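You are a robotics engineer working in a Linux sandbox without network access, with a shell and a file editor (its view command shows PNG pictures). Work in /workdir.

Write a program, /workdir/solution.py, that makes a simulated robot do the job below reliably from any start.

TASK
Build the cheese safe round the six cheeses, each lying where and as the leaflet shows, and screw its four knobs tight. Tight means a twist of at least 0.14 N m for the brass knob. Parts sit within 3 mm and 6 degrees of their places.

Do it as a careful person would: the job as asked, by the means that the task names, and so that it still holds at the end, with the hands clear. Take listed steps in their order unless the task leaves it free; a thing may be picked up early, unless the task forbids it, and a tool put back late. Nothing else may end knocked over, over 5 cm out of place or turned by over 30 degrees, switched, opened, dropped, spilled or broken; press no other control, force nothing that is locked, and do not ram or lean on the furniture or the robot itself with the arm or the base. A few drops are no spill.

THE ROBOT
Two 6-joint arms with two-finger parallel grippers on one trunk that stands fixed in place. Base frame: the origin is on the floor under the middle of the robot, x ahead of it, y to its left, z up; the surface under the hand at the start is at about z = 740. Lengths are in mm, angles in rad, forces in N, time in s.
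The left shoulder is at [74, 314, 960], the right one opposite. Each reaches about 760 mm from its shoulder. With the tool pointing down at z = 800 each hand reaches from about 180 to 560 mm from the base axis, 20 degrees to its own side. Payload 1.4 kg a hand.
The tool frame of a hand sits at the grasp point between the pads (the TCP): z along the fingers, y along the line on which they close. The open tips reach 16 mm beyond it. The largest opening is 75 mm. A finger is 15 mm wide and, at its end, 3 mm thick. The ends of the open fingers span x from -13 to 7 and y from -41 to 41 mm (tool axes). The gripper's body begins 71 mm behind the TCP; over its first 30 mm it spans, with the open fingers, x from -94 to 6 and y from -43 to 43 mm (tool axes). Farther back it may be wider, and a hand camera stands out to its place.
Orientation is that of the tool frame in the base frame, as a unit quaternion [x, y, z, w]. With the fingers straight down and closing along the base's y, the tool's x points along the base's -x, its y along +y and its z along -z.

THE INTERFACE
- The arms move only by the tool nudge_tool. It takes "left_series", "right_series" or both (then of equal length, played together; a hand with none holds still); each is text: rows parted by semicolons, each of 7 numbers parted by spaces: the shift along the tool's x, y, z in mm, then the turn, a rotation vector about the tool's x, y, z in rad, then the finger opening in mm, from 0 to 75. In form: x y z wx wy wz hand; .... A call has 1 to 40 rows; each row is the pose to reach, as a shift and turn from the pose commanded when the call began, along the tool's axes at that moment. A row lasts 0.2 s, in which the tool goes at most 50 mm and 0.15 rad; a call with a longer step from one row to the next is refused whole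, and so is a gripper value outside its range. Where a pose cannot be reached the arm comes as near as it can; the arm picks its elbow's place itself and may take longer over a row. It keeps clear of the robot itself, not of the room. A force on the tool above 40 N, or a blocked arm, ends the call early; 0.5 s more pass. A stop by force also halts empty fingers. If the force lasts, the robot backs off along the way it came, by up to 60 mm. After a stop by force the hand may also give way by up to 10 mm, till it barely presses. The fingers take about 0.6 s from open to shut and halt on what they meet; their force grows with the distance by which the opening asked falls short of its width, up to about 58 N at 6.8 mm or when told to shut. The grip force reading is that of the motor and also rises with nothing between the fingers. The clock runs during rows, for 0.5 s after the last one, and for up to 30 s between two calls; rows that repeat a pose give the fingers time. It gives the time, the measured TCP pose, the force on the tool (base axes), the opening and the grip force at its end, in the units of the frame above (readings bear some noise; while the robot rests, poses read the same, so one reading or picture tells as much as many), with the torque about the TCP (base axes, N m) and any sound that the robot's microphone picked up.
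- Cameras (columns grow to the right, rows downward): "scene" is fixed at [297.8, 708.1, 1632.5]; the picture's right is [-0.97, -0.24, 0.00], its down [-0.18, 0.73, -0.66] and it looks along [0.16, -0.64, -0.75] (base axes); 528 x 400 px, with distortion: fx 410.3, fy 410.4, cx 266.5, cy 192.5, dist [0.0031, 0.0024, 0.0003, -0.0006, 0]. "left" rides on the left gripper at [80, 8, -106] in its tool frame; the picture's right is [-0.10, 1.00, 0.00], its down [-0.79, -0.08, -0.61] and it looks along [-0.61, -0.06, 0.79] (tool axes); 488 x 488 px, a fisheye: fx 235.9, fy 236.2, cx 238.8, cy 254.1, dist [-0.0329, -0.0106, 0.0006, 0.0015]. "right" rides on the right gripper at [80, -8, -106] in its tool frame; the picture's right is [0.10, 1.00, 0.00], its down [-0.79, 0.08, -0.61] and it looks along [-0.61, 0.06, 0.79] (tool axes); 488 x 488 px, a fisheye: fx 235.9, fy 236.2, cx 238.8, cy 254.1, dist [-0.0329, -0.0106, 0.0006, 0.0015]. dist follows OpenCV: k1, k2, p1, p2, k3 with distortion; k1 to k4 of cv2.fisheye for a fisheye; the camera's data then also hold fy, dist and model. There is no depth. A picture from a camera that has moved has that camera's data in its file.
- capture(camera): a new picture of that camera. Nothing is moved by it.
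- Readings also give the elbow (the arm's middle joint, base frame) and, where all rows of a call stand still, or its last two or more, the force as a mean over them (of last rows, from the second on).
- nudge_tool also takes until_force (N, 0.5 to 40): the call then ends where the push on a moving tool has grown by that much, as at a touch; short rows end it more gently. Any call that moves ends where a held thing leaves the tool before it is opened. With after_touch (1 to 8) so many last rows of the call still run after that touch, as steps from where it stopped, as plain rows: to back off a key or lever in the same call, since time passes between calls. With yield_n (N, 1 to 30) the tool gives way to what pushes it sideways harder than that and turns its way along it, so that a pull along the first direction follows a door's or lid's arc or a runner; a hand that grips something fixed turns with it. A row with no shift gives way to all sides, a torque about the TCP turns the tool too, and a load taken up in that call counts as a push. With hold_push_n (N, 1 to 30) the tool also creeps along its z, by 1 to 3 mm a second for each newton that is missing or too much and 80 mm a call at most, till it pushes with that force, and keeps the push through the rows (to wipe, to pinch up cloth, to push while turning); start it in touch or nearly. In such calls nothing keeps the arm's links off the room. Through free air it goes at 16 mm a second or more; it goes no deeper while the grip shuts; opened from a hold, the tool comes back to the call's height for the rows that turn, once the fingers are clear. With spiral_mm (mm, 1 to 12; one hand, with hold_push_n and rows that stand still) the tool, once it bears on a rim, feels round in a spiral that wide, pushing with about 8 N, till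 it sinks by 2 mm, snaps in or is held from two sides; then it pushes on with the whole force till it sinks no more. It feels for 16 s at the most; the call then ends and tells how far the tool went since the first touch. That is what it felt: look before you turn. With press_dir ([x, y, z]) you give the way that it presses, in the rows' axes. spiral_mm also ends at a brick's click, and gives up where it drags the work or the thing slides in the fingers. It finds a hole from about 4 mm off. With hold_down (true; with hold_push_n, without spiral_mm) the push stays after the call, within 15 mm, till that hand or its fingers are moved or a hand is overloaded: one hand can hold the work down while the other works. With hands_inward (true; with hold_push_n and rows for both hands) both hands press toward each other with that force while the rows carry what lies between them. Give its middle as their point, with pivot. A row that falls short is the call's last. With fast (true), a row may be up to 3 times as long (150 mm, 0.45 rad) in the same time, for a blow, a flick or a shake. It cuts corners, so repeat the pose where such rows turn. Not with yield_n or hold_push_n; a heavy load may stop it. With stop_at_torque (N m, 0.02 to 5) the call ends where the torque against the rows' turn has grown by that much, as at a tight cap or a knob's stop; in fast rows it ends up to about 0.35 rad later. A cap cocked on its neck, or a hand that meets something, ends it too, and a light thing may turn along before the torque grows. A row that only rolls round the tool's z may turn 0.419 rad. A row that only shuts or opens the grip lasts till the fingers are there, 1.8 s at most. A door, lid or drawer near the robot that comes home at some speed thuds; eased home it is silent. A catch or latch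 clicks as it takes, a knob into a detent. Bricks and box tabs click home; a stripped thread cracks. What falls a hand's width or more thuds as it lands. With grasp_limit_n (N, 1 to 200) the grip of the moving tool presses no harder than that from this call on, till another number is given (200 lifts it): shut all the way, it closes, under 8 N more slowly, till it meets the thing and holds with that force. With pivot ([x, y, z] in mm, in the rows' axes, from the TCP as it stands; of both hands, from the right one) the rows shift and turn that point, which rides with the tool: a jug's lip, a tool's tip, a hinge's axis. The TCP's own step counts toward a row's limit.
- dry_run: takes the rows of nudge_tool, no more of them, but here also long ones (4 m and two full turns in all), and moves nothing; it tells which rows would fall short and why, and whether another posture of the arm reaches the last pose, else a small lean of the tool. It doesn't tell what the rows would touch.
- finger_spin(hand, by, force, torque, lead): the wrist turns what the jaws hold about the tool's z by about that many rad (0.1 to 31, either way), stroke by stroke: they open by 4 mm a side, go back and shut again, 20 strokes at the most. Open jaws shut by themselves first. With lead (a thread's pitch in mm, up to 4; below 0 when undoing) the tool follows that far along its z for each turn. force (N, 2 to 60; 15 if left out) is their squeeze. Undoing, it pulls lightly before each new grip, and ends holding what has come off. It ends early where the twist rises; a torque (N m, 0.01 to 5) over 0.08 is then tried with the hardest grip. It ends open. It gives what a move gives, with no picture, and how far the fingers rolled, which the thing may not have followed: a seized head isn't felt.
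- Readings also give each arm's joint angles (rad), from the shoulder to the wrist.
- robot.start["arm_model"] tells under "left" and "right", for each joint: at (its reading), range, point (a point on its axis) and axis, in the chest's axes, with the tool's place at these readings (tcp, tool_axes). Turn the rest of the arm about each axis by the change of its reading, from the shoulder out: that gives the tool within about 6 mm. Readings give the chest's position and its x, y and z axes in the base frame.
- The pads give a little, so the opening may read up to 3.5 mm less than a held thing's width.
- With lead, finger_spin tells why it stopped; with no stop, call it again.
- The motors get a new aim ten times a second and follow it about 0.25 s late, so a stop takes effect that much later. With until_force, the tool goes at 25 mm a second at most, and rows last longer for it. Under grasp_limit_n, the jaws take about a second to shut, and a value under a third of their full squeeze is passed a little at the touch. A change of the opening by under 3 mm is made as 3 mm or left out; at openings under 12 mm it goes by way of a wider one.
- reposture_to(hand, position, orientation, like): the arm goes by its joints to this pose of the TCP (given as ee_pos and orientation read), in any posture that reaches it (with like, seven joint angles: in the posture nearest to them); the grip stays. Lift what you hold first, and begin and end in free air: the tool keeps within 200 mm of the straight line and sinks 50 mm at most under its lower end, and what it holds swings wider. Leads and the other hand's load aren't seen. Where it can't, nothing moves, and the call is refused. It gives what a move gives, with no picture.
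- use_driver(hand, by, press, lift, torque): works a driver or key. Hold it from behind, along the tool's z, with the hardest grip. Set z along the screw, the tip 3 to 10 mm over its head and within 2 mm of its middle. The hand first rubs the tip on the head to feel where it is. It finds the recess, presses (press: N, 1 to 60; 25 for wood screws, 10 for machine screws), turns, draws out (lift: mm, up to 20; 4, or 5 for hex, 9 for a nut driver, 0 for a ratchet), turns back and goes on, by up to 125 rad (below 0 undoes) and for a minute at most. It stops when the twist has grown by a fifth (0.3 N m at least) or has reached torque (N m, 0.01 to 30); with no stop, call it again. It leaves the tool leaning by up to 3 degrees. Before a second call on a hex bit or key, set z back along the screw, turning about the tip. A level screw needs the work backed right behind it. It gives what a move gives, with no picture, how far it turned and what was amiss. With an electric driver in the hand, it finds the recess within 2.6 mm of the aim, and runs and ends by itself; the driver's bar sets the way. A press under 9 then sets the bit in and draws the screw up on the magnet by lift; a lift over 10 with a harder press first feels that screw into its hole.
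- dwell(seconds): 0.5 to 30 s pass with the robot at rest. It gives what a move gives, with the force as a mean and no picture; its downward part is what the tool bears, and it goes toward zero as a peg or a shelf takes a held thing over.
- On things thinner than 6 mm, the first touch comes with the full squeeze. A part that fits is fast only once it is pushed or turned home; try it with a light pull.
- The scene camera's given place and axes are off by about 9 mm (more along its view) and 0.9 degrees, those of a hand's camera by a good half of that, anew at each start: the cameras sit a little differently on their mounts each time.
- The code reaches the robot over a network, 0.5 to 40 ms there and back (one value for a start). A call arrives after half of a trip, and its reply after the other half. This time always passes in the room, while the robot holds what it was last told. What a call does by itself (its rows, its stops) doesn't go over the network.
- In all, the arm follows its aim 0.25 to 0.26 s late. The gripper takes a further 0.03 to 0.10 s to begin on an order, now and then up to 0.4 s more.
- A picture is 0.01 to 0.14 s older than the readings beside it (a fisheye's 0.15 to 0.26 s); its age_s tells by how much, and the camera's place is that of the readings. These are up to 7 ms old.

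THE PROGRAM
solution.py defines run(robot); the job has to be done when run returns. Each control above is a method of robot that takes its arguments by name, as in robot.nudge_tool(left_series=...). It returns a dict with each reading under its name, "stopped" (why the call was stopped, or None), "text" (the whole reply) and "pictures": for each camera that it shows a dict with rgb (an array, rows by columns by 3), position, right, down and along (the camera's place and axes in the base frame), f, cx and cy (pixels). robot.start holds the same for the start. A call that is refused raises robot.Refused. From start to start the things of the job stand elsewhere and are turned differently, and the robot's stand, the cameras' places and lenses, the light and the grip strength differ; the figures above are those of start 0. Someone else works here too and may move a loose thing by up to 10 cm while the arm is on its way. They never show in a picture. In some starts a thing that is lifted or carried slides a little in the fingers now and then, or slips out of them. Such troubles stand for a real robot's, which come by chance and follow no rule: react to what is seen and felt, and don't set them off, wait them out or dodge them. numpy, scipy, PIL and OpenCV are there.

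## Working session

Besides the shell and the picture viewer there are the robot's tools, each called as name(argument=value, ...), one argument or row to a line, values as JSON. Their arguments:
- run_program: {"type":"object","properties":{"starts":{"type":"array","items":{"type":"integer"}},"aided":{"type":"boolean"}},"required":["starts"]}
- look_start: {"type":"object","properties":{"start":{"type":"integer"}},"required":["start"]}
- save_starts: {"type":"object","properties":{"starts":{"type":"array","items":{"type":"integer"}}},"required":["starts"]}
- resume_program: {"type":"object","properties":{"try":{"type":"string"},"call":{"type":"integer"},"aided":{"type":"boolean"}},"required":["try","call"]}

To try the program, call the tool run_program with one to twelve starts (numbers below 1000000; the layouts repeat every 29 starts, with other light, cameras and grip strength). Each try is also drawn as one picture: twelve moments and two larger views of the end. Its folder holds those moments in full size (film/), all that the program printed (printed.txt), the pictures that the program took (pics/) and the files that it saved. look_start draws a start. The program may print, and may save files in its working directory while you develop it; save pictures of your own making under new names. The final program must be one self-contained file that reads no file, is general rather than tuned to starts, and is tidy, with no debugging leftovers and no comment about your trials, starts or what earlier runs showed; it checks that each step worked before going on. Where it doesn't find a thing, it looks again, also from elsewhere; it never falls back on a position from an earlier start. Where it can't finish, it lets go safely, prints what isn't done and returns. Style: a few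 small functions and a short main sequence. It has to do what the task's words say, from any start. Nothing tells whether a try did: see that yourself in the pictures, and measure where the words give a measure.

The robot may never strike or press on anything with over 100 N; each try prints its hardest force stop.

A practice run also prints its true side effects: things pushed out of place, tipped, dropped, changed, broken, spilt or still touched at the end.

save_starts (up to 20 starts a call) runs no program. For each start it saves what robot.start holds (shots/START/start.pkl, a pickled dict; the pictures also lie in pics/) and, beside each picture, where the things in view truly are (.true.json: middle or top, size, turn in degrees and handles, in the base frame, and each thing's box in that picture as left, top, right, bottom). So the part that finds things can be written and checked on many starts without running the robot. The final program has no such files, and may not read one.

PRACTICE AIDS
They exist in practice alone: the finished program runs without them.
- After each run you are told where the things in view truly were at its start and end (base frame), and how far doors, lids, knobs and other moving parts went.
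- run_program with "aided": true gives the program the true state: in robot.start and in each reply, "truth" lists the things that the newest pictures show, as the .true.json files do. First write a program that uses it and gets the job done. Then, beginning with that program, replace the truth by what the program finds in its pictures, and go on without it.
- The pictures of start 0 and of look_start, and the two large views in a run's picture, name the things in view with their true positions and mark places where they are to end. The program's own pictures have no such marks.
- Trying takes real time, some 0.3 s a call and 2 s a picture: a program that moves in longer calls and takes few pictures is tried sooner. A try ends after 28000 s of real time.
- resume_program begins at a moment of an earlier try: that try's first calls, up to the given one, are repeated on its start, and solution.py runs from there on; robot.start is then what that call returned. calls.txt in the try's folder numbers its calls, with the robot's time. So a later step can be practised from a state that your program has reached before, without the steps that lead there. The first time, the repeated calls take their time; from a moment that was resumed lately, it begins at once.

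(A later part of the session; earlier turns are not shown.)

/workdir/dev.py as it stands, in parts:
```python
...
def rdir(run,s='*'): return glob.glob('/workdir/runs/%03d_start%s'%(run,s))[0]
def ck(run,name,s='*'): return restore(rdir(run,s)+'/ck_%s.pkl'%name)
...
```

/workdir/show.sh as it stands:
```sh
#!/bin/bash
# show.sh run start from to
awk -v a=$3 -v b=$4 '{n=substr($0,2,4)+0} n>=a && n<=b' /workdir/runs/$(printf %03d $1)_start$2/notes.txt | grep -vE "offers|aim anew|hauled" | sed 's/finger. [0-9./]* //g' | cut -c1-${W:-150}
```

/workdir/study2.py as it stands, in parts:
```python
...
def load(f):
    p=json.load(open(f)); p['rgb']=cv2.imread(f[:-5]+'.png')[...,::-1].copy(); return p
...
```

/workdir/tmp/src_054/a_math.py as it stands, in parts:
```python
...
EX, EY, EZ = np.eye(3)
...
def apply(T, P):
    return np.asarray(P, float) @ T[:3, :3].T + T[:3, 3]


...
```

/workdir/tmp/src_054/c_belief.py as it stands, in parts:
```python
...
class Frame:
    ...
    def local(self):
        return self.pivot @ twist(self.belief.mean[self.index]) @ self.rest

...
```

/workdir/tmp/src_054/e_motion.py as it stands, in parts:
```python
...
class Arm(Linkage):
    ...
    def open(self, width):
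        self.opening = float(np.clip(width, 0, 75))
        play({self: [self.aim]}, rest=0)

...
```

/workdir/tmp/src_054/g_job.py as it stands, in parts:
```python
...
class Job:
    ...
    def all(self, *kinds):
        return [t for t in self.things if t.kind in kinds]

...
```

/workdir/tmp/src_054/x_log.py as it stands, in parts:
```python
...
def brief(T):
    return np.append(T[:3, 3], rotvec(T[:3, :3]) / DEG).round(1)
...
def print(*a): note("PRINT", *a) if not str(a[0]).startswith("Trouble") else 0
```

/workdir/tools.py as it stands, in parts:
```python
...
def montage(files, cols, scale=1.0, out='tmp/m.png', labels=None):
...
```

```bash
cd /workdir && export OMP_NUM_THREADS=1 && cat dev.py; W=130 ./show.sh 55 172 877 1330 | grep -E "try|  ->|SEARCH|PICK|PUT|inspected" | awk '{printf "%s%s", $0, (/try/ ? " " : "\n")}' | sed 's/\[ *[0-9]* *[0-9]*\]    ->/->/; s/  */ /g' | cut -c1-140 | head -48; ls runs/055_start172/pics | wc -l
```

```text
import glob, pickle, json, os, sys, time
from tools import montage
for f in sorted(glob.glob('/workdir/src/[a-h]_*.py')): exec(compile(open(f).read(),f,'exec'))
np.set_printoptions(precision=2,suppress=True,linewidth=170)
def start(s): return pickle.load(open('/workdir/shots/%d/start.pkl'%s,'rb'))
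def log(run,s='*'): return pickle.load(open(glob.glob('/workdir/runs/%03d_start%s/log.pkl'%(run,s))[0],'rb'))
def cam_pose(p): return pose(p["position"], np.column_stack([p["right"], p["down"], p["along"]]))
def truth(s):
    T=[]
    for f in glob.glob('/workdir/shots/%d/pics/*.true.json'%(s%29)):
        for t in json.load(open(f))['things']:
            if not any(u['name']==t['name'] and np.linalg.norm(np.subtract(u['centre'],t['centre']))<3 for u in T): T.append(t)
    return T
def reading(r,h):
    T=fk(SIDE[h],np.delete(r[h+'_joint angles'],2)); T[:3,3]=r[h+'_ee_pos']; return T
def world(r):
    b=Belief(); arms={}
    for h in SIDE:
        T=reading(r,h); arms[h]=Linkage(b,SIDE[h],ik(SIDE[h],T),inv(T)@cam_pose(r['pictures'][h]))
    return b,arms
def take(arm,p,w=75.0):
    arm.set_reading(ik(arm.side,cam_pose(p)@inv(arm.mount)),w); return Picture(p,arm)
def overlay(pic,bodies,scale=3,box=None,found=True):
    im=(255*(pic.raw[...,::-1]/255.)**.75).astype(np.uint8)
    if box is None: box=(0,0,488,488)
    x0,y0,x1,y1=box
    im=cv2.resize(im[y0:y1,x0:x1],None,fx=scale,fy=scale,interpolation=cv2.INTER_CUBIC)
    for b,(i,s) in visible_edges(pic,bodies).items():
        uv,n,J=edge_geometry(pic,b,i); o,w=search_edges(pic,uv,n,s,np.full(len(i),.7))
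        for p,ww in zip(uv,w):
            cv2.circle(im,tuple((((p-(x0,y0)+.5)*scale-.5)*16).astype(int)),16 if scale<5 else 24,(0,255,0) if ww>.5 else (0,0,255),-1,cv2.LINE_AA,4)
    return im[::-1,::-1].copy()
def crop(pic,body,bodies=None,size=480):
    uv=pic.project(apply(inv(pic.arm.camera.pose())@body.pose(),body.shape.points)); c=(uv.min(0)+uv.max(0))/2; r=int(min(243,(uv.max(0)-uv.min(0)).max()/2+6))
    c=np.clip(c,r,488-r).astype(int)
    im=overlay(pic,bodies or [body],size/(2*r),(c[0]-r,c[1]-r,c[0]+r,c[1]+r)); return cv2.resize(im,(size,size))
KIND={'short gauze panel':'short','marble base':'base','wooden roof':'roof','round white cheese':'white','log cheese':'log','slatted shelf':'shelf','heart cheese':'heart','long gauze panel':'long','grooved post':'post','pyramid cheese':'pyramid','round yellow cheese':'yellow','square cheese':'square'}
def true_pose(t):
    k=KIND[t['name']]; return flat(*t['centre'][:2],t['foot_top_z'][0]+(TENON if k=='post' else 0),t['yaw']*DEG)
def from_truth(b,T):
    for t in T:
        k=KIND[t['name']]; b.things.append(Frame(b,k).put(None,true_pose(t),lying(.6,.5) if k not in('post','short','long') else spread(.6,.6,1.5,.5,.5,.5)))
    for k,ns in (('post rack',('post',)),('panel rack',('short','long'))):
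        P=[t.pose() for t in b.things if t.kind in ns]
        if len(P)==4: b.things.append(Frame(b,k).put(None,flat(*np.mean(P,0)[:2,3],TABLE,yaw_of(P[0])),lying(1,.6)))
def shots(L):
    last=L[0]
    for r in L:
        if 'left_width' in r: last=r
        for h,p in r.get('pictures',{}).items():
            if h in SIDE: yield h,p,last
def retake(arms,h,p,last):
    for o in SIDE:
        if o!=h: arms[o].set_reading(ik(SIDE[o],reading(last,o)),last[o+'_width'])
    return take(arms[h],p,last[h+'_width'])
def pixel_rays(pic,uv):
    d=(uv-pic.centre)/pic.focal; r=np.linalg.norm(d,axis=-1)+1e-9; t=r.copy()
    for _ in range(6): t=r/np.polyval([*pic.dist[::-1],1],t*t)
    return np.concatenate([d*(np.sin(t)/r)[...,None],np.cos(t)[...,None]],-1)
def paint_samples(pic):
    uv=np.stack(np.meshgrid(np.arange(0,488,2.),np.arange(0,340,2.)),-1); C=pic.arm.camera.pose()
    R=pixel_rays(pic,uv).reshape(-1,3)@C[:3,:3].T; d,p,u=cast_rays(pic,R); X=C[:3,3]+R*d[:,None]
    code=(p*3+np.where(u>.9,0,np.where(abs(u)<.35,1,2))).reshape(uv.shape[:2]).astype(np.uint8); k=np.ones((3,3),np.uint8)
    ok=((cv2.erode(code,k)==cv2.dilate(code,k))&pic.shows(uv)).ravel()&(d<600)&((p!=0)|((X[:,0]>330)&(X[:,0]<700)&(X[:,1]>-550)&(X[:,1]<450)))
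    return code.ravel()[ok],tone(pic.rgb[:340:2,::2]).reshape(-1,3)[ok]
def log(run,s='*'):
    L=pickle.load(open(glob.glob('/workdir/runs/%03d_start%s/log.pkl'%(run,s))[0],'rb'))
    for r in L:
        for p in r.get('pictures',{}).values():
            if p['rgb'].ndim<3: p['rgb']=cv2.imdecode(p['rgb'],1)
    return L
exec(compile(open('/workdir/src/x_log.py').read(),'x_log','exec'))
del print; sys.tracebacklimit=-4 if 0 else 8
def note(*a):
    if "offers" not in str(a[0]) or os.environ.get("V"): print(*[round(float(x), 2) if isinstance(x, (float, np.floating)) else x for x in a])
def rdir(run,s='*'): return glob.glob('/workdir/runs/%03d_start%s'%(run,s))[0]
def ck(run,name,s='*'): return restore(rdir(run,s)+'/ck_%s.pkl'%name)
def snaps(run,ns,s='*',cols=3,size=520,kinds=None,dots=True,half=None):
    ims=[]
    for n in ns:
        j,rows=pickle.load(open(rdir(run,s)+'/snaps/%04d.pkl'%n,'rb')); im=(255*(cv2.imdecode(j,1)/255.)**.7).astype(np.uint8)
        sel=[r[1] for r in rows if (r[0] in kinds if kinds else not r[0].startswith('finger'))] or [np.array([[0,0],[487,487.]])]
        uv=np.vstack(sel); c=(uv.min(0)+uv.max(0))/2; r=half or int(min(243,(uv.max(0)-uv.min(0)).max()/2+25)); c=np.clip(c,r,488-r).astype(int); k=size/(2*r)
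        im=cv2.resize(im[c[1]-r:c[1]+r,c[0]-r:c[0]+r],(size,size),interpolation=cv2.INTER_CUBIC)
        for kind,uv,w in rows*dots:
            for p,ww in zip(uv,w): cv2.circle(im,tuple((((p-c+r+.5)*k-.5)*16).astype(int)),18,(0,255,0) if ww>.5 else (0,0,255),-1,cv2.LINE_AA,4)
        ims.append(im[::-1,::-1].copy())
    montage(ims,cols,labels=ns)
def plan_view(job,k=.6):
    im=np.where(job.table[...,None],(90,60,40),(20,20,20)).astype(np.uint8); im=cv2.resize(im,None,fx=3*k,fy=3*k,interpolation=0)
    for t in sorted([t for t in job.things if t.known],key=lambda t:t.pose()[2,3]+t.shape.high[2]):
        P=cv2.convexHull(((apply(t.pose(),t.shape.cloud)[:,1::-1]-GRID[0,0,::-1])*k).astype(np.int32)); cv2.polylines(im,[P],True,(255,255,255),1)
    im=im[::-1,::-1].copy()
    for t in job.things:
        if t.known and t.kind in SMALL:
            p=(t.pose()[1::-1,3]-GRID[0,0,::-1])*k; cv2.putText(im,t.kind[:2],(int(im.shape[1]-p[0]-7),int(im.shape[0]-p[1]+3)),0,.35,(0,255,255),1)
    return im
[ 882 1686] try -0.21 0.34 [-0.8 -0.4 8.8 -0.2 -0. 0.1] -> [-0.4 -0. 6.6 0.5 0.3 0.1] [ 0.56 -0.12 -4.69]
[ 895 1699] try -0.21 0.34 [-0.4 -0.1 8.9 0.1 -0.1 0.1] -> [-0. 0.3 6.8 0.5 0.2 -0.1] [ 0.5 -0.57 -4.98]
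[ 908 1712] try -0.9 1.44 [-1.4 -1.3 8.9 0.2 0. 0.1] -> [-1. -1.7 6.7 0.2 0.2 -0. ] [ 1.25 0.11 -4.73]
[ 921 1726] try 0.48 -0.76 [0.5 1.2 8.2 0.3 0.2 0.2] -> [0.2 0.8 6.6 0.5 0.4 0.2] [ 0.68 0.34 -4.66]
[ 934 1739] try -1.52 0.27 [ 0.5 -1.8 9.3 0.1 0.2 0.1] -> [-0.5 -0.3 6.7 0.7 0.7 0.2] [-0.36 -0.36 -4.92]
[ 945 1750] try 0.38 1.49 [-1.5 -0.7 9.2 -0.1 -0.3 -0.1] -> [-0.7 -0.5 6.5 0.1 0. -0.1] [ 1.88 0.08 -4.56]
[ 958 1763] try -0.81 -0.82 [ 0.9 -0.3 8.9 -0. -0.2 -0.2] -> [ 0.8 -1. 6.4 -0. 0.3 -0. ] [ 1.8 -0.84 -4.43]
[ 971 1776] try 1.08 0.4 [-0.3 1.2 9.2 0.1 -0.1 -0.1] -> [-1.4 0.4 6.5 0.4 0.1 0.3] [ 1.03 -0.47 -4.74]
[ 984 1790] try -2.23 1.36 [ 0.2 -2.5 8.9 0.1 0.2 -0.2] -> [-0.6 -2.6 6.4 0.9 0.6 0.2] [ 1.46 -0.58 -5.69]
[ 998 1804] try -0.34 2.58 [-2.1 -1. 8.8 -0. -0.3 -0.2] -> [-1.1 -0.8 6.5 0.2 0.1 -0.2] [ 1.12 0.13 -5. ]
[1011 1817] try -1.64 2.51 [-1.1 -2.6 8.5 -0.2 0.2 0. ] -> [-1.6 -2.4 6.6 -0.1 0.6 0.1] [ 0.72 -0.09 -4.73]
[1024 1830] try -0.09 -1.91 [ 2.6 1.1 8.5 0.1 -0.1 0.2] -> [1.6 2.7 6.5 0.9 0.1 0.4] [ 0.08 0.04 -5.34]
[1038 1845] try 1.79 -0.68 [ 0.4 2.7 9.1 -0.1 -0.2 -0.3] -> [-0. 3.2 6.6 0.8 0.2 -0. ] [ 0.55 0.03 -6.22]
[1052 1859] try 1.2 -1.84 [ 0.9 2.1 9.5 -0.1 0.1 0.1] -> [0.2 2.2 6.4 0.5 0.6 0.4] [-0.09 -0.65 -5.82]
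[1066 1874] try -2.1 -0.89 [ 2. -1.7 8.7 0.2 0. -0.4] -> [ 0.8 -1.5 6.4 0.7 0.4 0.6] [ 0.53 -0.57 -4.54]
[1079 1887] try 1.67 1.57 [-1.9 1. 8.8 -0.1 -0.1 -0. ] -> [-2.1 0.9 6.4 -0. 0.3 -0.3] [ 0.65 -0.33 -4.56]
[1097 1905] try -0.22 0.34 [-0.4 -0.5 9.3 0.2 0.1 0. ] -> [ 0.1 -0. 6.4 0.4 0.4 0.1] [ 1.86 -0.55 -4.86]
[1110 1918] try -0.22 0.33 [ 0.4 -0. 9.2 -0.2 0. -0.3] -> [-0. -1.4 6.3 0. -0. 0.3] [ 1.85 0.56 -5.87]
[1124 1932] try -0.93 1.42 [-0.8 -0.8 9.3 -0.1 0.1 0.1] -> [-1.5 -1.3 6.2 0.1 0.3 0.4] [ 0.36 0.39 -4.85]
[1136 1944] try 0.49 -0.75 [ 0.3 0.7 9. 0.3 0.1 -0.2] -> [-0.4 0.4 6.2 0.3 0.3 0.2] [ 0.97 -0.2 -4.62]
[1149 1958] try -1.52 0.27 [ 0.3 -3. 7.3 0. 0. -0.3] -> [-0.4 -2.9 6.3 0.5 0.5 -0.1] [ 1.65 0.04 -5.49]
[1162 1971] try 0.37 1.49 [-1.6 -0.8 8.6 0.2 -0. -0.1] -> [-0.9 -0.3 6.3 0.4 0.1 -0.1] [ 1.37 -0.27 -4.82]
[1175 1984] try -0.81 -0.82 [ 0.7 -0.6 8.3 0.1 -0.1 0.3] -> [ 1.4 -0.5 6.4 0.7 0.2 0.3] [ 0.84 -0.75 -5.92]
[1189 1999] try 1.08 0.4 [-1.1 0.6 8.1 0.1 -0.1 -0. ] -> [-1. 1.5 6.3 0.7 0.2 -0.1] [ 0.35 0.04 -4.65]
[1202 2012] try -2.22 1.36 [-0.4 -2.5 8.1 -0.2 0.3 0.3] -> [-0.5 -2.7 6.3 0. 0.5 0.4] [ 1.96 -0.15 -5.14]
[1215 2025] try -0.33 2.58 [-1.8 -1. 9.5 0.1 0.1 -0.1] -> [-1.4 -1.7 6.2 0.1 0.3 0.1] [ 1.76 0.34 -5.71]
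[1229 2040] try -1.63 2.52 [-1.9 -2.2 9.5 0.1 -0.1 0.1] -> [-0.6 -2.8 5.9 1.1 -0.1 -0.2] [ 1.85 -0.64 -5.13]
[1243 2054] try -0.1 -1.91 [ 1.2 0.8 9.6 -0.3 -0.1 0.2] -> [ 1.8 0.5 6.4 -0.1 0.4 0.3] [ 0.89 -0.21 -4.45]
[1256 2067] try 1.79 -0.69 [-0.6 3.1 9.2 -0. 0.1 -0.1] -> [-0.4 0.8 6.4 -0.2 0.4 0.4] [ 1.53 -0.15 -4.76]
[1269 2081] try 1.2 -1.85 [ 1.7 2. 8.5 -0.2 -0.3 0.1] -> [ 1. 1.4 6.3 -0. 0.1 0.3] [ 0.9 -0.12 -4.66]
[1282 2094] try -2.11 -0.89 [ 1.5 -1. 9.3 0.1 -0.2 -0.4] -> [ 2. -2.7 6.3 -0.1 0.1 -0. ] [ 1.14 -0.05 -4.95]
[1294 2106] try 1.67 1.56 [-2.1 1. 8.9 0.2 -0.1 0.2] -> [-2. 1.1 6.2 0.7 0.3 0.1] [ 0.74 -0.03 -5.01]
[1306 2118] PUT DOWN knob [ 468. -298. 740.1 0. 0. -60. ]
[1320 2142] SEARCH knob [ 469. -298. 740.] [ 468.7 -298.9 740.1 -0. 0. -0.2] 0.03
[1328 2174] SEARCH knob [ 469. -299. 751.] close [ 468.2 -297.7 740.3 -0. 0. 1.3] 0.05
610
```

```bash
cd /workdir && export OMP_NUM_THREADS=1 && cat tmp/zoom.py tmp/lk.py; grep -n "knob" src/b_shapes.py src/c_belief.py src/d_find.py; python tmp/zoom.py 55 172 knob866 280,81,751,22,857,876
```

```text
"""zoom.py run start ck x y z half n0 n1: crops of raw pictures round a point"""
import sys; sys.path.insert(0,'/workdir')
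from rp import *
run,s,name=int(sys.argv[1]),sys.argv[2],sys.argv[3]; R=Replay(run,s,name); ims=[];labs=[]
for spec in sys.argv[4:]:
    x,y,z,half,a,b=map(float,spec.split(','))
    for n in sorted(R.P):
        if a<=n<=b:
            p=R.pic(n); X=apply(inv(p.arm.camera.pose()),np.array([x,y,z])); uv=p.project(X); r=int(np.clip(half*236/np.linalg.norm(X),15,243))
            im=np.pad((255*(p.raw[...,::-1]/255.)**.7).astype(np.uint8),((300,300),(300,300),(0,0))); c=np.clip(uv,0,488).astype(int)+300
            ims.append(cv2.resize(im[c[1]-r:c[1]+r,c[0]-r:c[0]+r],(280,280),interpolation=cv2.INTER_CUBIC)[::-1,::-1].copy()); labs.append(n)
montage(ims,5,labels=labs)
"""lk.py run start call kind x y close: repeat the find of a look_for"""
import sys; sys.path.insert(0,'/workdir')
from rp import *
import dev
out=[]
dev.note=lambda *a: out.append(' '.join(str(x) for x in a).replace('np.float64','').replace('array',''))
dev.snap=dev.checkpoint=lambda *a:0
dev.brief=lambda T:np.append(T[:3, 3], rotvec(T[:3, :3]) / DEG).round(1)
def redo(run,s,n):
    N=open(rdir(run,s)+'/notes.txt').read().split('\n')
    l=[x for x in N if x.startswith('[%4d'%n) and 'SEARCH' in x][0]; kind=l[13:].split('[')[0][7:].strip(); spot=np.array(l[13:].split('[')[1].split(']')[0].split(),float); close='close' in l
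    R=Replay(run,s,'look%d'%n); job=R.job
    cand=[t for t in job.all(kind) if not t.known] or sorted(job.all(kind),key=lambda t:np.linalg.norm(t.middle()-spot))
    thing=sorted(job.all(kind),key=lambda t:np.linalg.norm(t.middle()-spot)+1e4*(not t.known))[0] if close else cand[0]
    cnt=5 if close and kind=='log' else 2+(close or kind in PANELS)
    ns=[m for m in sorted(R.P) if m<=n][-cnt:]; pics=[R.pic(m) for m in ns]
    dev.view=lambda *a:(p.recall() for p in pics)
    out.clear(); t=time.process_time()
    try: look_for(job,thing,spot,close)
    except Trouble as e: out.append('TROUBLE %s'%e)
    return R,thing,pics,time.process_time()-t
if __name__=='__main__':
    for n in sys.argv[3:]:
        R,thing,pics,t=redo(int(sys.argv[1]),sys.argv[2],int(n)); print(n,round(t),' '.join(out[0].split())[:300]); print('   ',out[-1])
        if thing.known and os.environ.get("V"):
          for p in pics: print([np.round(p.tones(p.colours(p.recall().project(apply(inv(p.arm.camera.pose()),thing.middle()+d))[None,None]))[0,0],2) for d in ((0,0,0),(-8,0,0),(8,0,0),(-18,0,0),(18,0,0))])
src/b_shapes.py:140:def knob_shape():
src/b_shapes.py:189:    "shelf": shelf_shape(), "roof": roof_shape(), "knob": knob_shape(),
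src/b_shapes.py:196:SMALL = CHEESES + ("knob",)
src/d_find.py:7:TURNS = {"knob": 12, "white": 12, "yellow": 12, "square": 4, "pyramid": 4, "heart": 1, "post": 1}  # else two look alike
src/d_find.py:10:    "knob": [(90, 0), (135, 0), (180, 0)], "white": [(90, 0)], "yellow": [(90, 0)], "square": [(90, 0)],
```

View /workdir/tmp/m.png

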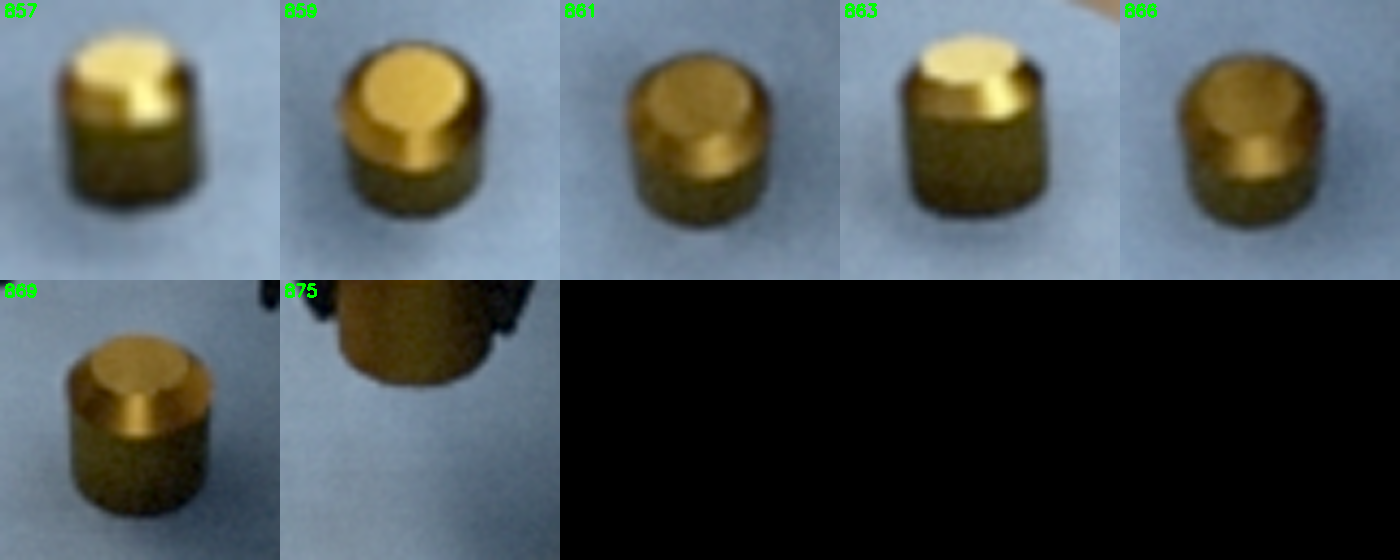

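```bash
cd /workdir && export OMP_NUM_THREADS=1 && python - <<'E'
import sys; sys.path.insert(0,'/workdir')
from dev import *
def snaps2(items,cols=4,size=380,half=55,c=(243,235)):
    ims=[]
    for run,s,n in items:
        j,rows=pickle.load(open(rdir(run,s)+'/snaps/%04d.pkl'%n,'rb')); im=(255*(cv2.imdecode(j,1)/255.)**.7).astype(np.uint8)
        uv=np.vstack([r[1] for r in rows if r[0].startswith('finger')]); cc=np.array([uv[:,0].mean(),uv[:,1].min()-5]).astype(int); r=half; k=size/(2*r)
        im=cv2.resize(im[cc[1]-r:cc[1]+r,cc[0]-r:cc[0]+r],(size,size),interpolation=cv2.INTER_CUBIC)
        for kind,uv,w in rows:
            for p,ww in zip(uv,w): cv2.circle(im,tuple((((p-cc+r+.5)*k-.5)*16).astype(int)),18,(0,255,0) if ww>.5 else (0,0,255),-1,cv2.LINE_AA,4)
        ims.append(im[::-1,::-1].copy())
    montage(ims,cols,labels=[i[2] for i in items])
import inspect
print(sorted(os.listdir(rdir(55,168)+'/snaps'))[-150:-120])
snaps2([(55,172,n) for n in (877,879,887,890,903,905)],cols=3,size=460)
E
W=130 ./show.sh 55 168 1106 1775 | grep -E "try|  ->|SEARCH|PICK|PUT|inspected|rouble" | awk '{printf "%s%s", $0, (/try/ ? " " : "\n")}' | sed 's/\[ *[0-9]* *[0-9]*\]    ->/->/; s/  */ /g' | cut -c1-130 | awk 'NR<16 || NR>38'
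```

```text
['1063.pkl', '1065.pkl', '1067.pkl', '1077.pkl', '1080.pkl', '1082.pkl', '1094.pkl', '1096.pkl', '1102.pkl', '1110.pkl', '1118.pkl', '1121.pkl', '1129.pkl', '1131.pkl', '1140.pkl', '1142.pkl', '1144.pkl', '1152.pkl', '1154.pkl', '1156.pkl', '1164.pkl', '1167.pkl', '1169.pkl', '1177.pkl', '1180.pkl', '1182.pkl', '1190.pkl', '1193.pkl', '1195.pkl', '1205.pkl']
[1110 2198] SEARCH knob [465. 175. 762.] [465.3 175.6 762.1 -0. 0. 0.2] 0.04
[1118 2250] SEARCH knob [465. 176. 773.] close [464.1 175.1 766. -0.2 -0. -2.3] 0.2
[1118 2250] PICK knob 5.29 right tilt 39.85 w 22.0 [464.1 175.1] 0.2 -> [ 510. -340. 740.1 0. 0. -30. ] 0.26 40.0
[1140 2302] PICK knob 1.93 right tilt 20.0 w 22.0 [ 526.5 -335. ] 0.0 -> [360.7 -47.3 889.7 -0.2 -0.1 -0. ] 0.37 20.01
[1159 2328] try -0.35 -0.2 [-0.6 0.5 9.2 0.1 0. -0.1] -> [ 2.2 2.8 8.2 0.9 -1.3 -0.1] [-4.67 -2.33 -3.21]
[1172 2342] try -0.35 -0.2 [-0.6 -0.2 9.1 0.2 0.1 -0.1] -> [ 1.8 1.8 6.9 0.7 -0.8 0.1] [-2.31 -1.04 -0.71]
[1185 2354] try -1.48 -0.84 [-1.9 -0.7 8.2 -0. 0.1 0.1] -> [ 0.8 1.5 7. 0.8 -1.1 0.1] [-2.44 -0.23 -0.42]
[1198 2367] try 0.78 0.44 [ 1.4 0.7 8.9 -0.3 -0.2 -0.1] -> [ 4.8 2.4 6.9 1. -2.3 -0.2] [-5.7 -3.34 -5.56]
[1213 2382] try -0.36 -1.5 [-0.6 -1.5 9. 0.1 0.1 0.1] -> [ 1.4 1.2 7.5 0.7 -0.8 0.4] [-2.03 -0.17 0.06]
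[1225 2393] try -1.47 0.47 [-1.5 0.3 8.6 -0.1 0.2 0.1] -> [ 2.2 2.3 7. 1.1 -1.9 -0.4] [-5.79 -2.6 -4.62]
[1240 2409] try 0.77 -0.86 [ 0. -1. 8.8 0. 0.1 0.2] -> [ 3.4 1.5 7.3 1.1 -1.5 0.3] [-2.59 -1.04 -0.44]
[1252 2421] try -0.34 1.1 [-0.5 0.6 7.4 0.3 -0. 0.1] -> [ 1.5 4.2 7.2 1.2 -1.5 0.7] [-2.98 -0.91 -1.68]
[1263 2431] try -1.51 -2.13 [-1.8 -2.3 8.9 -0.1 0. -0.1] -> [ 1.4 0.3 7.5 1.2 -1.8 0. ] [-3.4 -1.13 -0.95]
[1276 2444] try -2.6 -0.15 [-2.3 0.1 9.7 0.2 -0. -0.2] -> [-0. 2.3 7.7 1.1 -1.6 -0. ] [-3.07 -1.02 -0.95]
[1289 2457] try -2.63 -1.44 [-2.1 -0.9 9.4 -0. -0.1 -0.2] -> [ 1.8 0.3 6.6 1.1 -2. -0.4] [-4.7 -2.3 -3.97]
[1579 2746] PUT DOWN knob [ 531. -340. 740.1 0. 0. -30. ]
[1591 2769] SEARCH knob [ 530. -340. 740.] [ 530.1 -339.6 740.2 -0. 0. 0.6] 0.05
[1599 2796] SEARCH knob [ 530. -340. 751.] close [ 528.5 -339.4 762.3 -1.4 -180. 0. ] 179.97
[1599 2796] PICK knob 38.5 right tilt -0.0 w 22 [ 528.5 -339.4] 179.97 -> [ 409.3 -521.6 759.9 123.8 71.5 -59.6] 128.57 49.0
[1607 2824] PUT DOWN knob [ 428.2 -499.7 759.9 118.3 68.3 -46.5]
[1619 2852] SEARCH knob [ 429. -499. 740.] [ 422. -501.4 760.6 91.1 107.7 -37.7] 135.02
[1627 2880] SEARCH knob [ 423. -509. 753.] close [ 419.8 -500.9 760.8 96.6 103.9 -40. ] 134.97
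[1627 2880] PICK knob 24.74 right tilt -19.65 w 22 [ 419.8 -500.9] 134.97 -> [ 430.9 -541.5 749.5 66.1 38.1 -105.1] 64.29 50
[1636 2909] PUT DOWN knob [ 409.9 -541.5 749.5 66.1 38.1 -105.1]
[1649 2935] SEARCH knob [ 411. -541. 740.] [ 412.8 -548.2 751.1 91.7 51.5 -91.7] 90.01
[1658 2964] SEARCH knob [ 407. -558. 751.] close [ 413.2 -546.8 751.7 90.7 51.8 -90.2] 89.93
[1658 2964] PICK knob 7.54 right tilt -25.0 w 22 [ 413.2 -546.8] 89.93 -> [ 528.9 -341.2 742.4 -3.2 12.6 29.9] 12.86 52.08
[1668 2993] PUT DOWN knob [ 549.9 -341.2 742.4 -3.5 12.5 29.9]
[1681 3020] SEARCH knob [ 553. -341. 740.] [ 552.6 -343.3 740.1 -0. 0. -0.5] 0.04
[1689 3050] SEARCH knob [ 553. -343. 751.] close [ 551.6 -342.8 740.2 -0. 0. -1.4] 0.06
[1689 3050] PICK knob 1.49 right tilt 20.0 w 22.0 [ 551.6 -342.8] 0.0 -> [360.5 -47.4 889.6 -0.2 -0.2 30. ] 0.38 20.12
[1706 3081] try -0.28 -0.28 [ 0. 0.4 9.8 -0. -0.2 0. ] -> [ 3.2 1.7 5.8 0.1 -1.1 0.1] [-1.99 -1.02 -1.57]
[1720 3095] try -0.28 -0.28 [-0.7 0.1 8.5 0.2 -0.1 0.1] -> [ 3.7 1.1 4.8 0. -2. 0. ] [-1.85 -1.22 -3.59]
[1734 3110] try -1.19 -1.22 [-1.4 -0.2 9. -0.1 0.2 0.2] -> [ 2.4 0.5 5.3 -0.2 -1.3 0. ] [-2.04 -0.57 -2.29]
[1748 3124] try 0.62 0.65 [0.5 0.2 8.4 0.1 0.1 0.2] -> [ 4.1 1.2 5.5 -0. -1. 0.2] [-0.96 -0.62 -0.91]
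[1761 3138] try 0.11 -1.54 [-0.5 -1.5 8.9 0.1 0.1 0.1] -> [-0.4 -1.9 1. 0.2 -0.2 0.1] [0.15 1.57 2.85]
```

View /workdir/tmp/m.png

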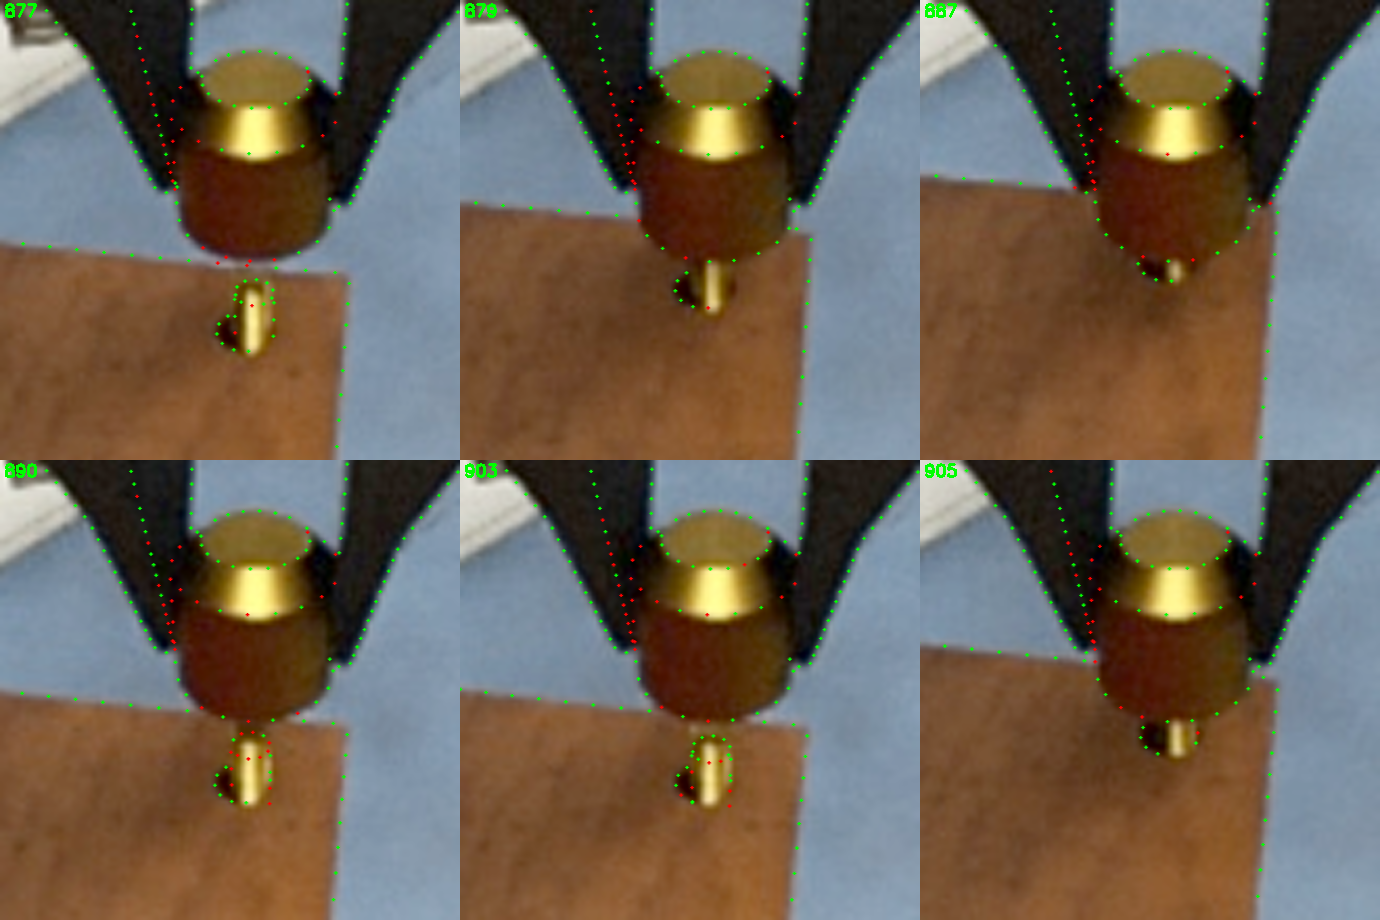

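```bash
cd /workdir && export OMP_NUM_THREADS=1 && python - <<'E'
import sys,pickle,numpy as np
L=pickle.load(open('runs/055_start172/log.pkl','rb'))
for r in L:
    if r['n'] in (869,875,877,879,887,900,913,926,1000,1100):
        T=r.get('truth') or []
        T=T['things'] if isinstance(T,dict) else T
        print(r['n'],r['call'],len(T),[(t['name'][-4:],t['centre'],t['foot_top_z']) for t in T if 'knob' in t['name'] or 'post' in t['name'] and t['centre'][1]<-200])
    if 880<=r['n']<=888 or r['n'] in (817,):
        print(r['n'],r['call'],r.get('right_ee_pos'),r.get('right_wrist_force'),r.get('right_width'),[l for l in r.get('text','').split('\n') if not l.startswith(('left_','right_','t:','chest'))][:3] if r['call']!='capture' else '')
E
sed -n 140,150p src/b_shapes.py; grep -n "STUD\b" src/b_shapes.py | head -3; W=130 ./show.sh 55 172 700 793 | grep -E "try|  ->|PICK|home" | cut -c1-110;  W=130 ./show.sh 55 172 882 887
```

```text
817 nudge_tool [382.3, -216.2, 934.7] [-0.9, -0.6, -1.1] 0.9 ["right joints allow a turn about the tool's z of: [2.793, -1.571]", 'stopped in row 5 (right hand): the held thing left the tool; the commanded pose is now the measured one']
869 capture 16 [('post', [381.0, -223.0, 822.0], [749.0, 896.0])]
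875 capture 16 [('post', [381.0, -223.0, 822.0], [749.0, 896.0])]
877 capture 16 [('post', [381.0, -223.0, 822.0], [749.0, 896.0])]
879 capture 16 [('post', [381.0, -223.0, 822.0], [749.0, 896.0])]
880 nudge_tool [380.4, -222.4, 918.7] [0.3, 0.3, 0.1] 20.7 ["right joints allow a turn about the tool's z of: [0.698, -3.491]"]
881 nudge_tool [380.1, -223.0, 917.7] [0.9, 0.0, 0.1] 20.7 ["right joints allow a turn about the tool's z of: [0.698, -3.491]"]
882 nudge_tool [380.2, -222.0, 917.7] [-0.5, 0.8, -0.6] 20.7 ["right joints allow a turn about the tool's z of: [0.698, -3.491]"]
883 nudge_tool [379.7, -222.4, 916.6] [0.1, 0.8, -0.3] 20.7 ["right joints allow a turn about the tool's z of: [0.698, -3.491]"]
884 nudge_tool [380.1, -222.2, 915.5] [-0.4, -0.2, 5.0] 20.7 ["right joints allow a turn about the tool's z of: [0.698, -3.491]"]
885 nudge_tool [379.9, -223.2, 914.6] [0.2, 1.2, 12.1] 20.7 ["right joints allow a turn about the tool's z of: [0.698, -3.491]"]
886 nudge_tool [379.9, -223.3, 914.3] [0.2, 1.0, 13.9] 20.7 ["right joints allow a turn about the tool's z of: [0.698, -3.491]"]
887 capture 16 [('post', [381.0, -223.0, 822.0], [749.0, 896.0])]
887 capture None None None 
888 nudge_tool [380.9, -223.2, 928.6] [-0.3, -0.1, -1.8] 20.7 ["right joints allow a turn about the tool's z of: [0.698, -3.491]"]
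900 capture 16 [('post', [381.0, -223.0, 822.0], [749.0, 896.0])]
913 capture 16 [('post', [381.0, -223.0, 822.0], [749.0, 896.0])]
926 capture 16 [('post', [381.0, -223.0, 822.0], [749.0, 896.0])]
1000 nudge_tool 16 [('post', [381.0, -223.0, 822.0], [749.0, 896.0])]
1100 nudge_tool 16 [('post', [382.0, -223.0, 822.0], [749.0, 896.0])]
def knob_shape():
    return Shape([drum("brass", 11, 22, 0.5), Solid("hole", (0.1, disc(3.3, n=10)), at=pose(R=DOWN))], 3)


def square_shape():
    face, side = rounded(20, 3.5), rounded(23, 6.5)
    return Shape([Solid("orange", (0, face), (3, side), (21.3, side), (24.3, face))], 3)


def pyramid_shape():
    foot = rounded(23.1, 6.1)
101:POST_HEIGHT, TENON, STUD, PANEL_HEIGHT, ROOF_THICK = 110, 15, 22, 108, 10
115:                    prism("brass", disc(2.9, n=10), POST_HEIGHT, POST_HEIGHT + STUD)], 3.5)
[ 700  1264]   home [ 0.6  0.1 -0.7  0.2 -0.1  0.2] [ 0.1   0.59 -2.77]
[ 708  1284] PICK roof 1.25 right tilt 20.07 w 23.0 [ 506.  -485.1] 0.08 -> [391.  -97.9 874.5   0.1   0.  120
[ 725  1312]   try 0.0 -0.0 [-0.1 -0.7 24.   0.1  0.1 -0.2]
[ 731  1317]    -> [ 5.  -1.9 18.7 -0.  -2.2 -0.2] [ 4.06 -5.1  -2.06]
[ 735  1322]   try 0.0 -0.0 [-0.9  0.6 24.4  0.2  0.  -0. ]
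[ 741  1328]    -> [ 1.5  2.1 16.9  4.6 -0.5 -0.9] [ 3.46 -0.82  0.24]
[ 745  1333]   try -1.1 -0.7 [-1.6  1.2 25.   0.1  0.2 -0.1]
[ 751  1339]    -> [ 0.   1.9 17.  -0.   0.4  0.2] [3.11 0.7  1.22]
[ 755  1344]   home [ 1.4 -0.7  0.6 -0.2 -0.1 -0. ] [ 0.43 -1.54 -4.2 ]
[ 758  1347] PICK knob 4.09 right tilt 40.01 w 22.0 [269.6 239.1] 0.02 -> [ 506.6 -145.5  890.4   -0.     0.  
[ 774  1374]   try -0.34 -0.2 [-0.9 -0.4  8.6  0.  -0.1 -0.1]
[ 779  1380]    -> [ 0.7  0.2  0.4 -0.   0.  -0.2] [ 0.6  -1.82 -1.01]
[ 780  1381]   home [-0.5  1.8  0.1  0.6 -0.  -0.1] [-0.14 -3.11 -3.2 ]
[ 783  1384] PICK knob 2.24 right tilt 20.02 w 22.0 [278.1 142.8] 0.02 -> [ 377.7 -222.2  890.5   -0.     0.  
[ 882  1686]   try -0.21 0.34 [-0.8 -0.4  8.8 -0.2 -0.   0.1]
[ 883  1687]      step [-0.21  0.14  1.69] [ 0.69 -0.4  -0.71]
[ 884  1688]      step [0.19 0.33 0.59] [ 0.4  -0.68 -1.62]
[ 885  1689]      step [-0.02 -0.72 -0.28] [ 0.48  0.14 -2.75]
[ 886  1690]      step [-0.03 -0.84 -0.53] [ 0.48  0.25 -4.5 ]
[ 887  1690]   see right 0.62: knob 0.68/33  
[ 887  1690]   see right 0.80: base 0.94/31 roof 0.82/101 knob 0.71/39  
[ 887  1690]    -> [-0.4 -0.   6.6  0.5  0.3  0.1] [ 0.56 -0.12 -4.69]
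```

```bash
cd /workdir && export OMP_NUM_THREADS=1 && cat tmp/pk3.py; python - <<'E'
import glob,re,collections
for run in (50,51,52,53,54,55):
    out=[]
    for f in sorted(glob.glob('/workdir/runs/%03d_start*/notes.txt'%run)):
        cur=None;row=[]
        for l in open(f):
            if 'PICK' in l or 'SCREW' in l or 'DONE' in l:
                if cur: row.append(cur)
                cur=0 if 'PICK knob' in l else None
            if cur is not None and '  try ' in l: cur+=1
        out.append(f.split('start')[1][:-10]+':'+','.join(map(str,row)))
    print(run,' '.join(out))
E
```

```text
import re,sys,glob,numpy as np,pickle
from scipy.spatial.transform import Rotation
np.set_printoptions(precision=2,suppress=True,linewidth=170)
vec=lambda s:[np.array(x.split(),float) for x in re.findall(r'\[([-\d. e]+)\]',s)]
R2=lambda a:np.array([[np.cos(a),-np.sin(a)],[np.sin(a),np.cos(a)]])
ins=[]
for run in sys.argv[1:]:
  for f in sorted(glob.glob('runs/%03d_start*/notes.txt'%int(run))):
    N=open(f).read().split('\n'); kind=None
    try: L={r['n']:r for r in pickle.load(open(f[:-9]+'log.pkl','rb'))}
    except Exception: continue
    for i,l in enumerate(N):
        b=l[12:].strip()
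        if b.startswith('PICK'):
            kind=b.split()[1]; hand=b.split()[3]; tilt=float(b.split()[-1]); gy=vec(b)[1][5]*np.pi/180; tries=[]
        if kind!='knob': continue
        if b.startswith('try'):
            n=int(l[1:5])
            while hand+'_orientation' not in L[n]: n-=1
            M=Rotation.from_quat(L[n][hand+'_orientation']).as_matrix(); az=np.arctan2(-M[1,0],-M[0,0])  # direction camera -> knob
            p=np.array(L[n][hand+'_ee_pos'][:2])-(74,314 if hand=='left' else -314); rad=np.arctan2(p[1],p[0])
            probe=np.array(b.split()[1:3],float); steps=[]
        if b.startswith('step'): steps.append(vec(b))
        if b.startswith('->'):
            S=np.array(steps or [[np.zeros(3)]*2]); k=np.argmax(S[:,0,2]<1.2) if (S[:,0,2]<1.2).any() else -1
            tries.append((R2(-az)@(probe+S[k,0,:2]), R2(gy-az)@vec(b)[0][:2], vec(b)[0][2]))
        if b.startswith('home') or "won't go" in b and b.startswith('TROUBLE'):
            ins.append((f[5:-10],n,hand,tilt,(az-rad+np.pi)%(2*np.pi)-np.pi,b.startswith('home'),tries)); kind=None
for lo,hi in ((-40,-5),(-5,5),(5,15),(15,25),(25,35),(35,70)):
    I=[x for x in ins if lo<=x[3]<hi]
    if not I: continue
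    F=np.array([x[6][-1][1] for x in I if x[5]])
    print(lo,hi,len(I),'tries',sorted(len(x[6]) for x in I)[::-1][:14],'first %.2f'%np.mean([len(x[6])==1 for x in I]),'final uv mean',F.mean(0),'sd',F.std(0))
for x in ins:
    if len(x[6])>3: print(x[0],x[1],x[2][0],round(x[3]),round(x[4]*57.3),x[5],' '.join('%.1f,%.1f'%tuple(t[0]) for t in x[6][-9:]),'=>',x[6][-1][1],'z1',x[6][0][2])
pickle.dump(ins,open('tmp/ins.pkl','wb'))
50 0: 16: 17: 20: 22:1,2,1,1 23: 24: 25: 26: 27: 28:1,2,1,1 32:
51 116:1,1,2,1 119:1,1,1,2 121:1,1,1,1 132:1,1,7,1 133:1,1,1,2 136:2,2,1,1 139:1,1,1,1 140:2,1,1,3 141:2,1,2,1 142:1,1,1,2 143:1,3 144:4,1,1,1
52 0: 1: 2: 3: 4: 5: 6: 7: 8: 9:
53 146:1,1,2,3 147:1,1,1,1 149:36,7,4,2,1 151:1,2,1,1 152:1,1,2,36,3 153: 154:1,1,1,2 155:1,1,1,1 156:1,1,2,2 157:1,1,1,1 158:2,1,2,13,3 159:
54 149:1,1,2,1 152:1,1,1,3 153:2,1,3,1 159:1,1 160:1,1,1,1 161:5,1,2,1 162:1,1,1,1 163:1,2,1,1 164:3,2,1,1 165:2,1,1 166:1,2,1,2 167:1,1,1,1
55 159:1,1,2 165: 167:3,2,1 168:1,2,32,5 169:1,1,1,1 170:2,1,2,1,1 171:1,1 172:1,32 173:1,2,2,2 174:1,1,1 175:1,2,1,4 192:1
```

```bash
cd /workdir && export OMP_NUM_THREADS=1 && grep final runs/055_start172/notes.txt | grep -E "post|roof|knob"; python - <<'E'
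import sys; sys.path.insert(0,'/workdir')
from dev import *
for name in ('knob783','knob866'):
    job=ck(55,name,172)
    for t in job.all('post','roof'): print(name,t.kind,brief(t.local()),apply(t.local(),132*EZ))
E
python tmp/zoom.py 55 172 knob866 377.5,-222.3,888,25,801,833 377.5,-222.3,888,25,1328,1328; sed -n 1,125p src/c_belief.py
```

```text
[1329  2205] final roof [   0.2   -0.3  134.    -0.5    0.1 -179.8]
[1329  2205] final post [109.9 -71.9  15.5  -2.5  -6.6  81.5]
[1329  2205] final post [-100.3   74.6   23.9   -0.2   -0.4  -92. ]
[1329  2205] final post [ 100.4   75.2   23.6   -0.1    0.8 -179.7]
[1329  2205] final knob [101.4  75.5 149.7  -0.2   0.2   0. ]
[1329  2205] final post [-99.8 -75.9  24.1  -0.    0.    5.1]
knob783 roof [  -0.4   -0.5  134.8    0.    -0.2 -179.4] [ -0.44  -0.3  266.81]
knob783 post [100.7 -75.5  24.    0.   -0.4  90.8] [100.1  -76.08 156.  ]
knob783 post [-100.5   74.4   24.1    0.1   -0.4  -92. ] [-101.24   74.77  156.14]
knob783 post [ 100.1   75.5   23.9    0.5    0.3 -179.6] [ 99.34  75.09 155.89]
knob783 post [-100.1  -75.9   24.1    0.    -0.2    5.2] [-100.48  -75.95  156.12]
knob866 roof [  -0.4   -0.5  134.8    0.    -0.2 -179.4] [ -0.37  -0.23 266.79]
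knob866 post [100.7 -75.5  24.    0.   -0.4  90.8] [100.12 -76.04 156.01]
knob866 post [-100.5   74.4   24.1    0.1   -0.4  -92. ] [-101.2    74.83  156.13]
knob866 post [ 100.2   75.5   23.8    0.5    0.2 -179.6] [ 99.39  75.12 155.84]
knob866 post [-100.1  -75.9   24.2   -0.    -0.2    5.2] [-100.43  -75.91  156.16]
# ---------------------------------------------------------------- what is known, and how pictures improve it

def spread(*values):
    """Six standard deviations from three in mm and three in degrees."""
    return np.array(values, float) * (1, 1, 1, DEG, DEG, DEG)


def lying(shift, turn):
    return spread(shift, shift, 0.25, 0.15, 0.15, turn)


class Belief:
    """The mean and covariance of all small unknown errors: of the arms, the cameras and the things."""

    def __init__(self):
        self.mean, self.cov = np.zeros(0), np.zeros((0, 0))
        self.things, self.arms, self.table = [], [], np.all(np.abs(GRID - (470, -50)) < (340, 600), 2)

    def add(self, sigma):
        index = slice(len(self.mean), len(self.mean) + len(sigma))
        self.mean, self.cov = np.pad(self.mean, (0, len(sigma))), np.pad(self.cov, (0, len(sigma)))
        self.loosen(index, sigma)
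        return index

    def loosen(self, index, sigma):
        self.cov = self.cov.copy()
        self.cov[index, index] += np.diag(np.square(sigma))

    def reset(self, index, sigma):
        self.mean[index] = self.cov[index] = self.cov[:, index] = 0
        self.loosen(index, sigma)

    def learn(self, slope, surprise, sigma):
        """Takes in one measurement that grows with the unknowns by `slope`."""
        gain = self.cov @ slope / (slope @ self.cov @ slope + sigma ** 2)
        self.mean, self.cov = self.mean + gain * surprise, self.cov - np.outer(gain, slope @ self.cov)

    def bodies(self):
        known = [t for t in self.things if t.known and getattr(t.parent, "known", True)]
        return known + [part for arm in self.arms for part in arm.parts]


class Frame:
    """An uncertain pose that rides on a parent frame (None: the room)."""

    def __init__(self, belief, kind=None):
        self.belief, self.kind, self.shape, self.index = belief, kind, SHAPES.get(kind), belief.add(np.zeros(6))
        self.parent, self.pivot, self.rest, self.known = None, np.eye(4), np.eye(4), False
        self.trail, self.losses = [], 0

    def put(self, parent, local, sigma, pivot=None):
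        self.parent, self.pivot, self.known = parent, local if pivot is None else pivot, True
        self.rest = inv(self.pivot) @ local
        self.belief.reset(self.index, sigma)
        return self

    def loosen(self, sigma):
        self.belief.loosen(self.index, sigma)

    def lose(self, shift=0.0):
        """Notes that a thing has to be looked for, and where it was last."""
        self.trail, self.losses = self.trail[-1:] + [shifted(self.pose(), shift)], self.losses + 1
        self.put(None, self.pose(), np.zeros(6)).known = False

    def local(self):
        return self.pivot @ twist(self.belief.mean[self.index]) @ self.rest

    def pose(self):
        return self.local() if self.parent is None else self.parent.pose() @ self.local()

    def middle(self):
        return apply(self.pose(), self.shape.middle)

    def top(self):
        return apply(self.pose(), self.shape.cloud)[:, 2].max()

    def tilt(self):
        return np.arccos(np.clip(self.pose()[2, 2], -1, 1))

    def jacobian(self):
        """How the frame moves in the room (as a twist) with each unknown."""
        J = np.zeros((6, len(self.belief.mean))) if self.parent is None else self.parent.jacobian()
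        G = self.pose() @ inv(self.rest)
        R = G[:3, :3]
        J[:, self.index] = np.block([[R, np.cross(G[:3, 3], R.T).T], [0 * R, R]])
        return J

    def rides_on(self, frame):
        return self is frame or (self.parent is not None and self.parent.rides_on(frame))

    def with_riders(self):
        return [t for t in self.belief.things if t is self or (t.known and t.rides_on(self))]


def capped(turns, limit=0.15):
    return turns / np.maximum(np.abs(turns).max(-1, keepdims=True) / limit, 1)


class Linkage:
    """An arm whose true joint angles differ from the readings.

    They do so by offsets, by sag, by slack that comes and goes, and by a trim: turns of the joints, capped in size,
    that shift the tool so that the readings are about true where the hand points down ahead of the shoulder.
    """

    OFFSET = np.array([0.35, 0.35, 0.4, 3.8, 1.6, 3.5]) * DEG
    SAG = np.array([0.0, 0.05, 0.04, 0.3, 0.45, 0.3]) * DEG
    SLACK = np.array([0.13, 0.08, 0.1, 0.2, 0.2, 0.3]) * DEG

    def __init__(self, belief, side, q, mount):
        self.belief, self.side, self.q, self.mount, self.tints = belief, side, q, mount, []
        self.offset, self.sag, self.slack, self.trim = (
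            belief.add(sigma) for sigma in (self.OFFSET, 0.7 * self.SAG, self.SLACK, (3, 2.5, 3)))
        self.foot, self.camera = Frame(belief), Frame(belief).put(self, mount, spread(4, 4, 6, 0.4, 0.55, 0.4))
        self.parts = [Frame(belief, kind).put(self, np.eye(4), np.zeros(6)) for kind in ("finger+", "finger-", "palm")]
        self.foot.put(None, np.eye(4), spread(1.5, 1.5, 1.5, 0.25, 0.35, 0), pose((60, 300 * side, 920)))
        belief.mean[self.foot.index] = spread(0, 0, 0, 0, -0.85, 0)
        tie = np.eye(len(belief.mean))
        tie[self.trim, self.offset] = -motions(*chain(side, ik(side, pose((400, 300 * side, 800), DOWN))))[:3]
        belief.cov = tie @ belief.cov @ tie.T
        self.set_reading(q, 75.0)
        belief.arms.append(self)

    def set_reading(self, q, width):
        b, keep = self.belief, np.exp(-np.abs(q - self.q).sum() / 0.6)
```

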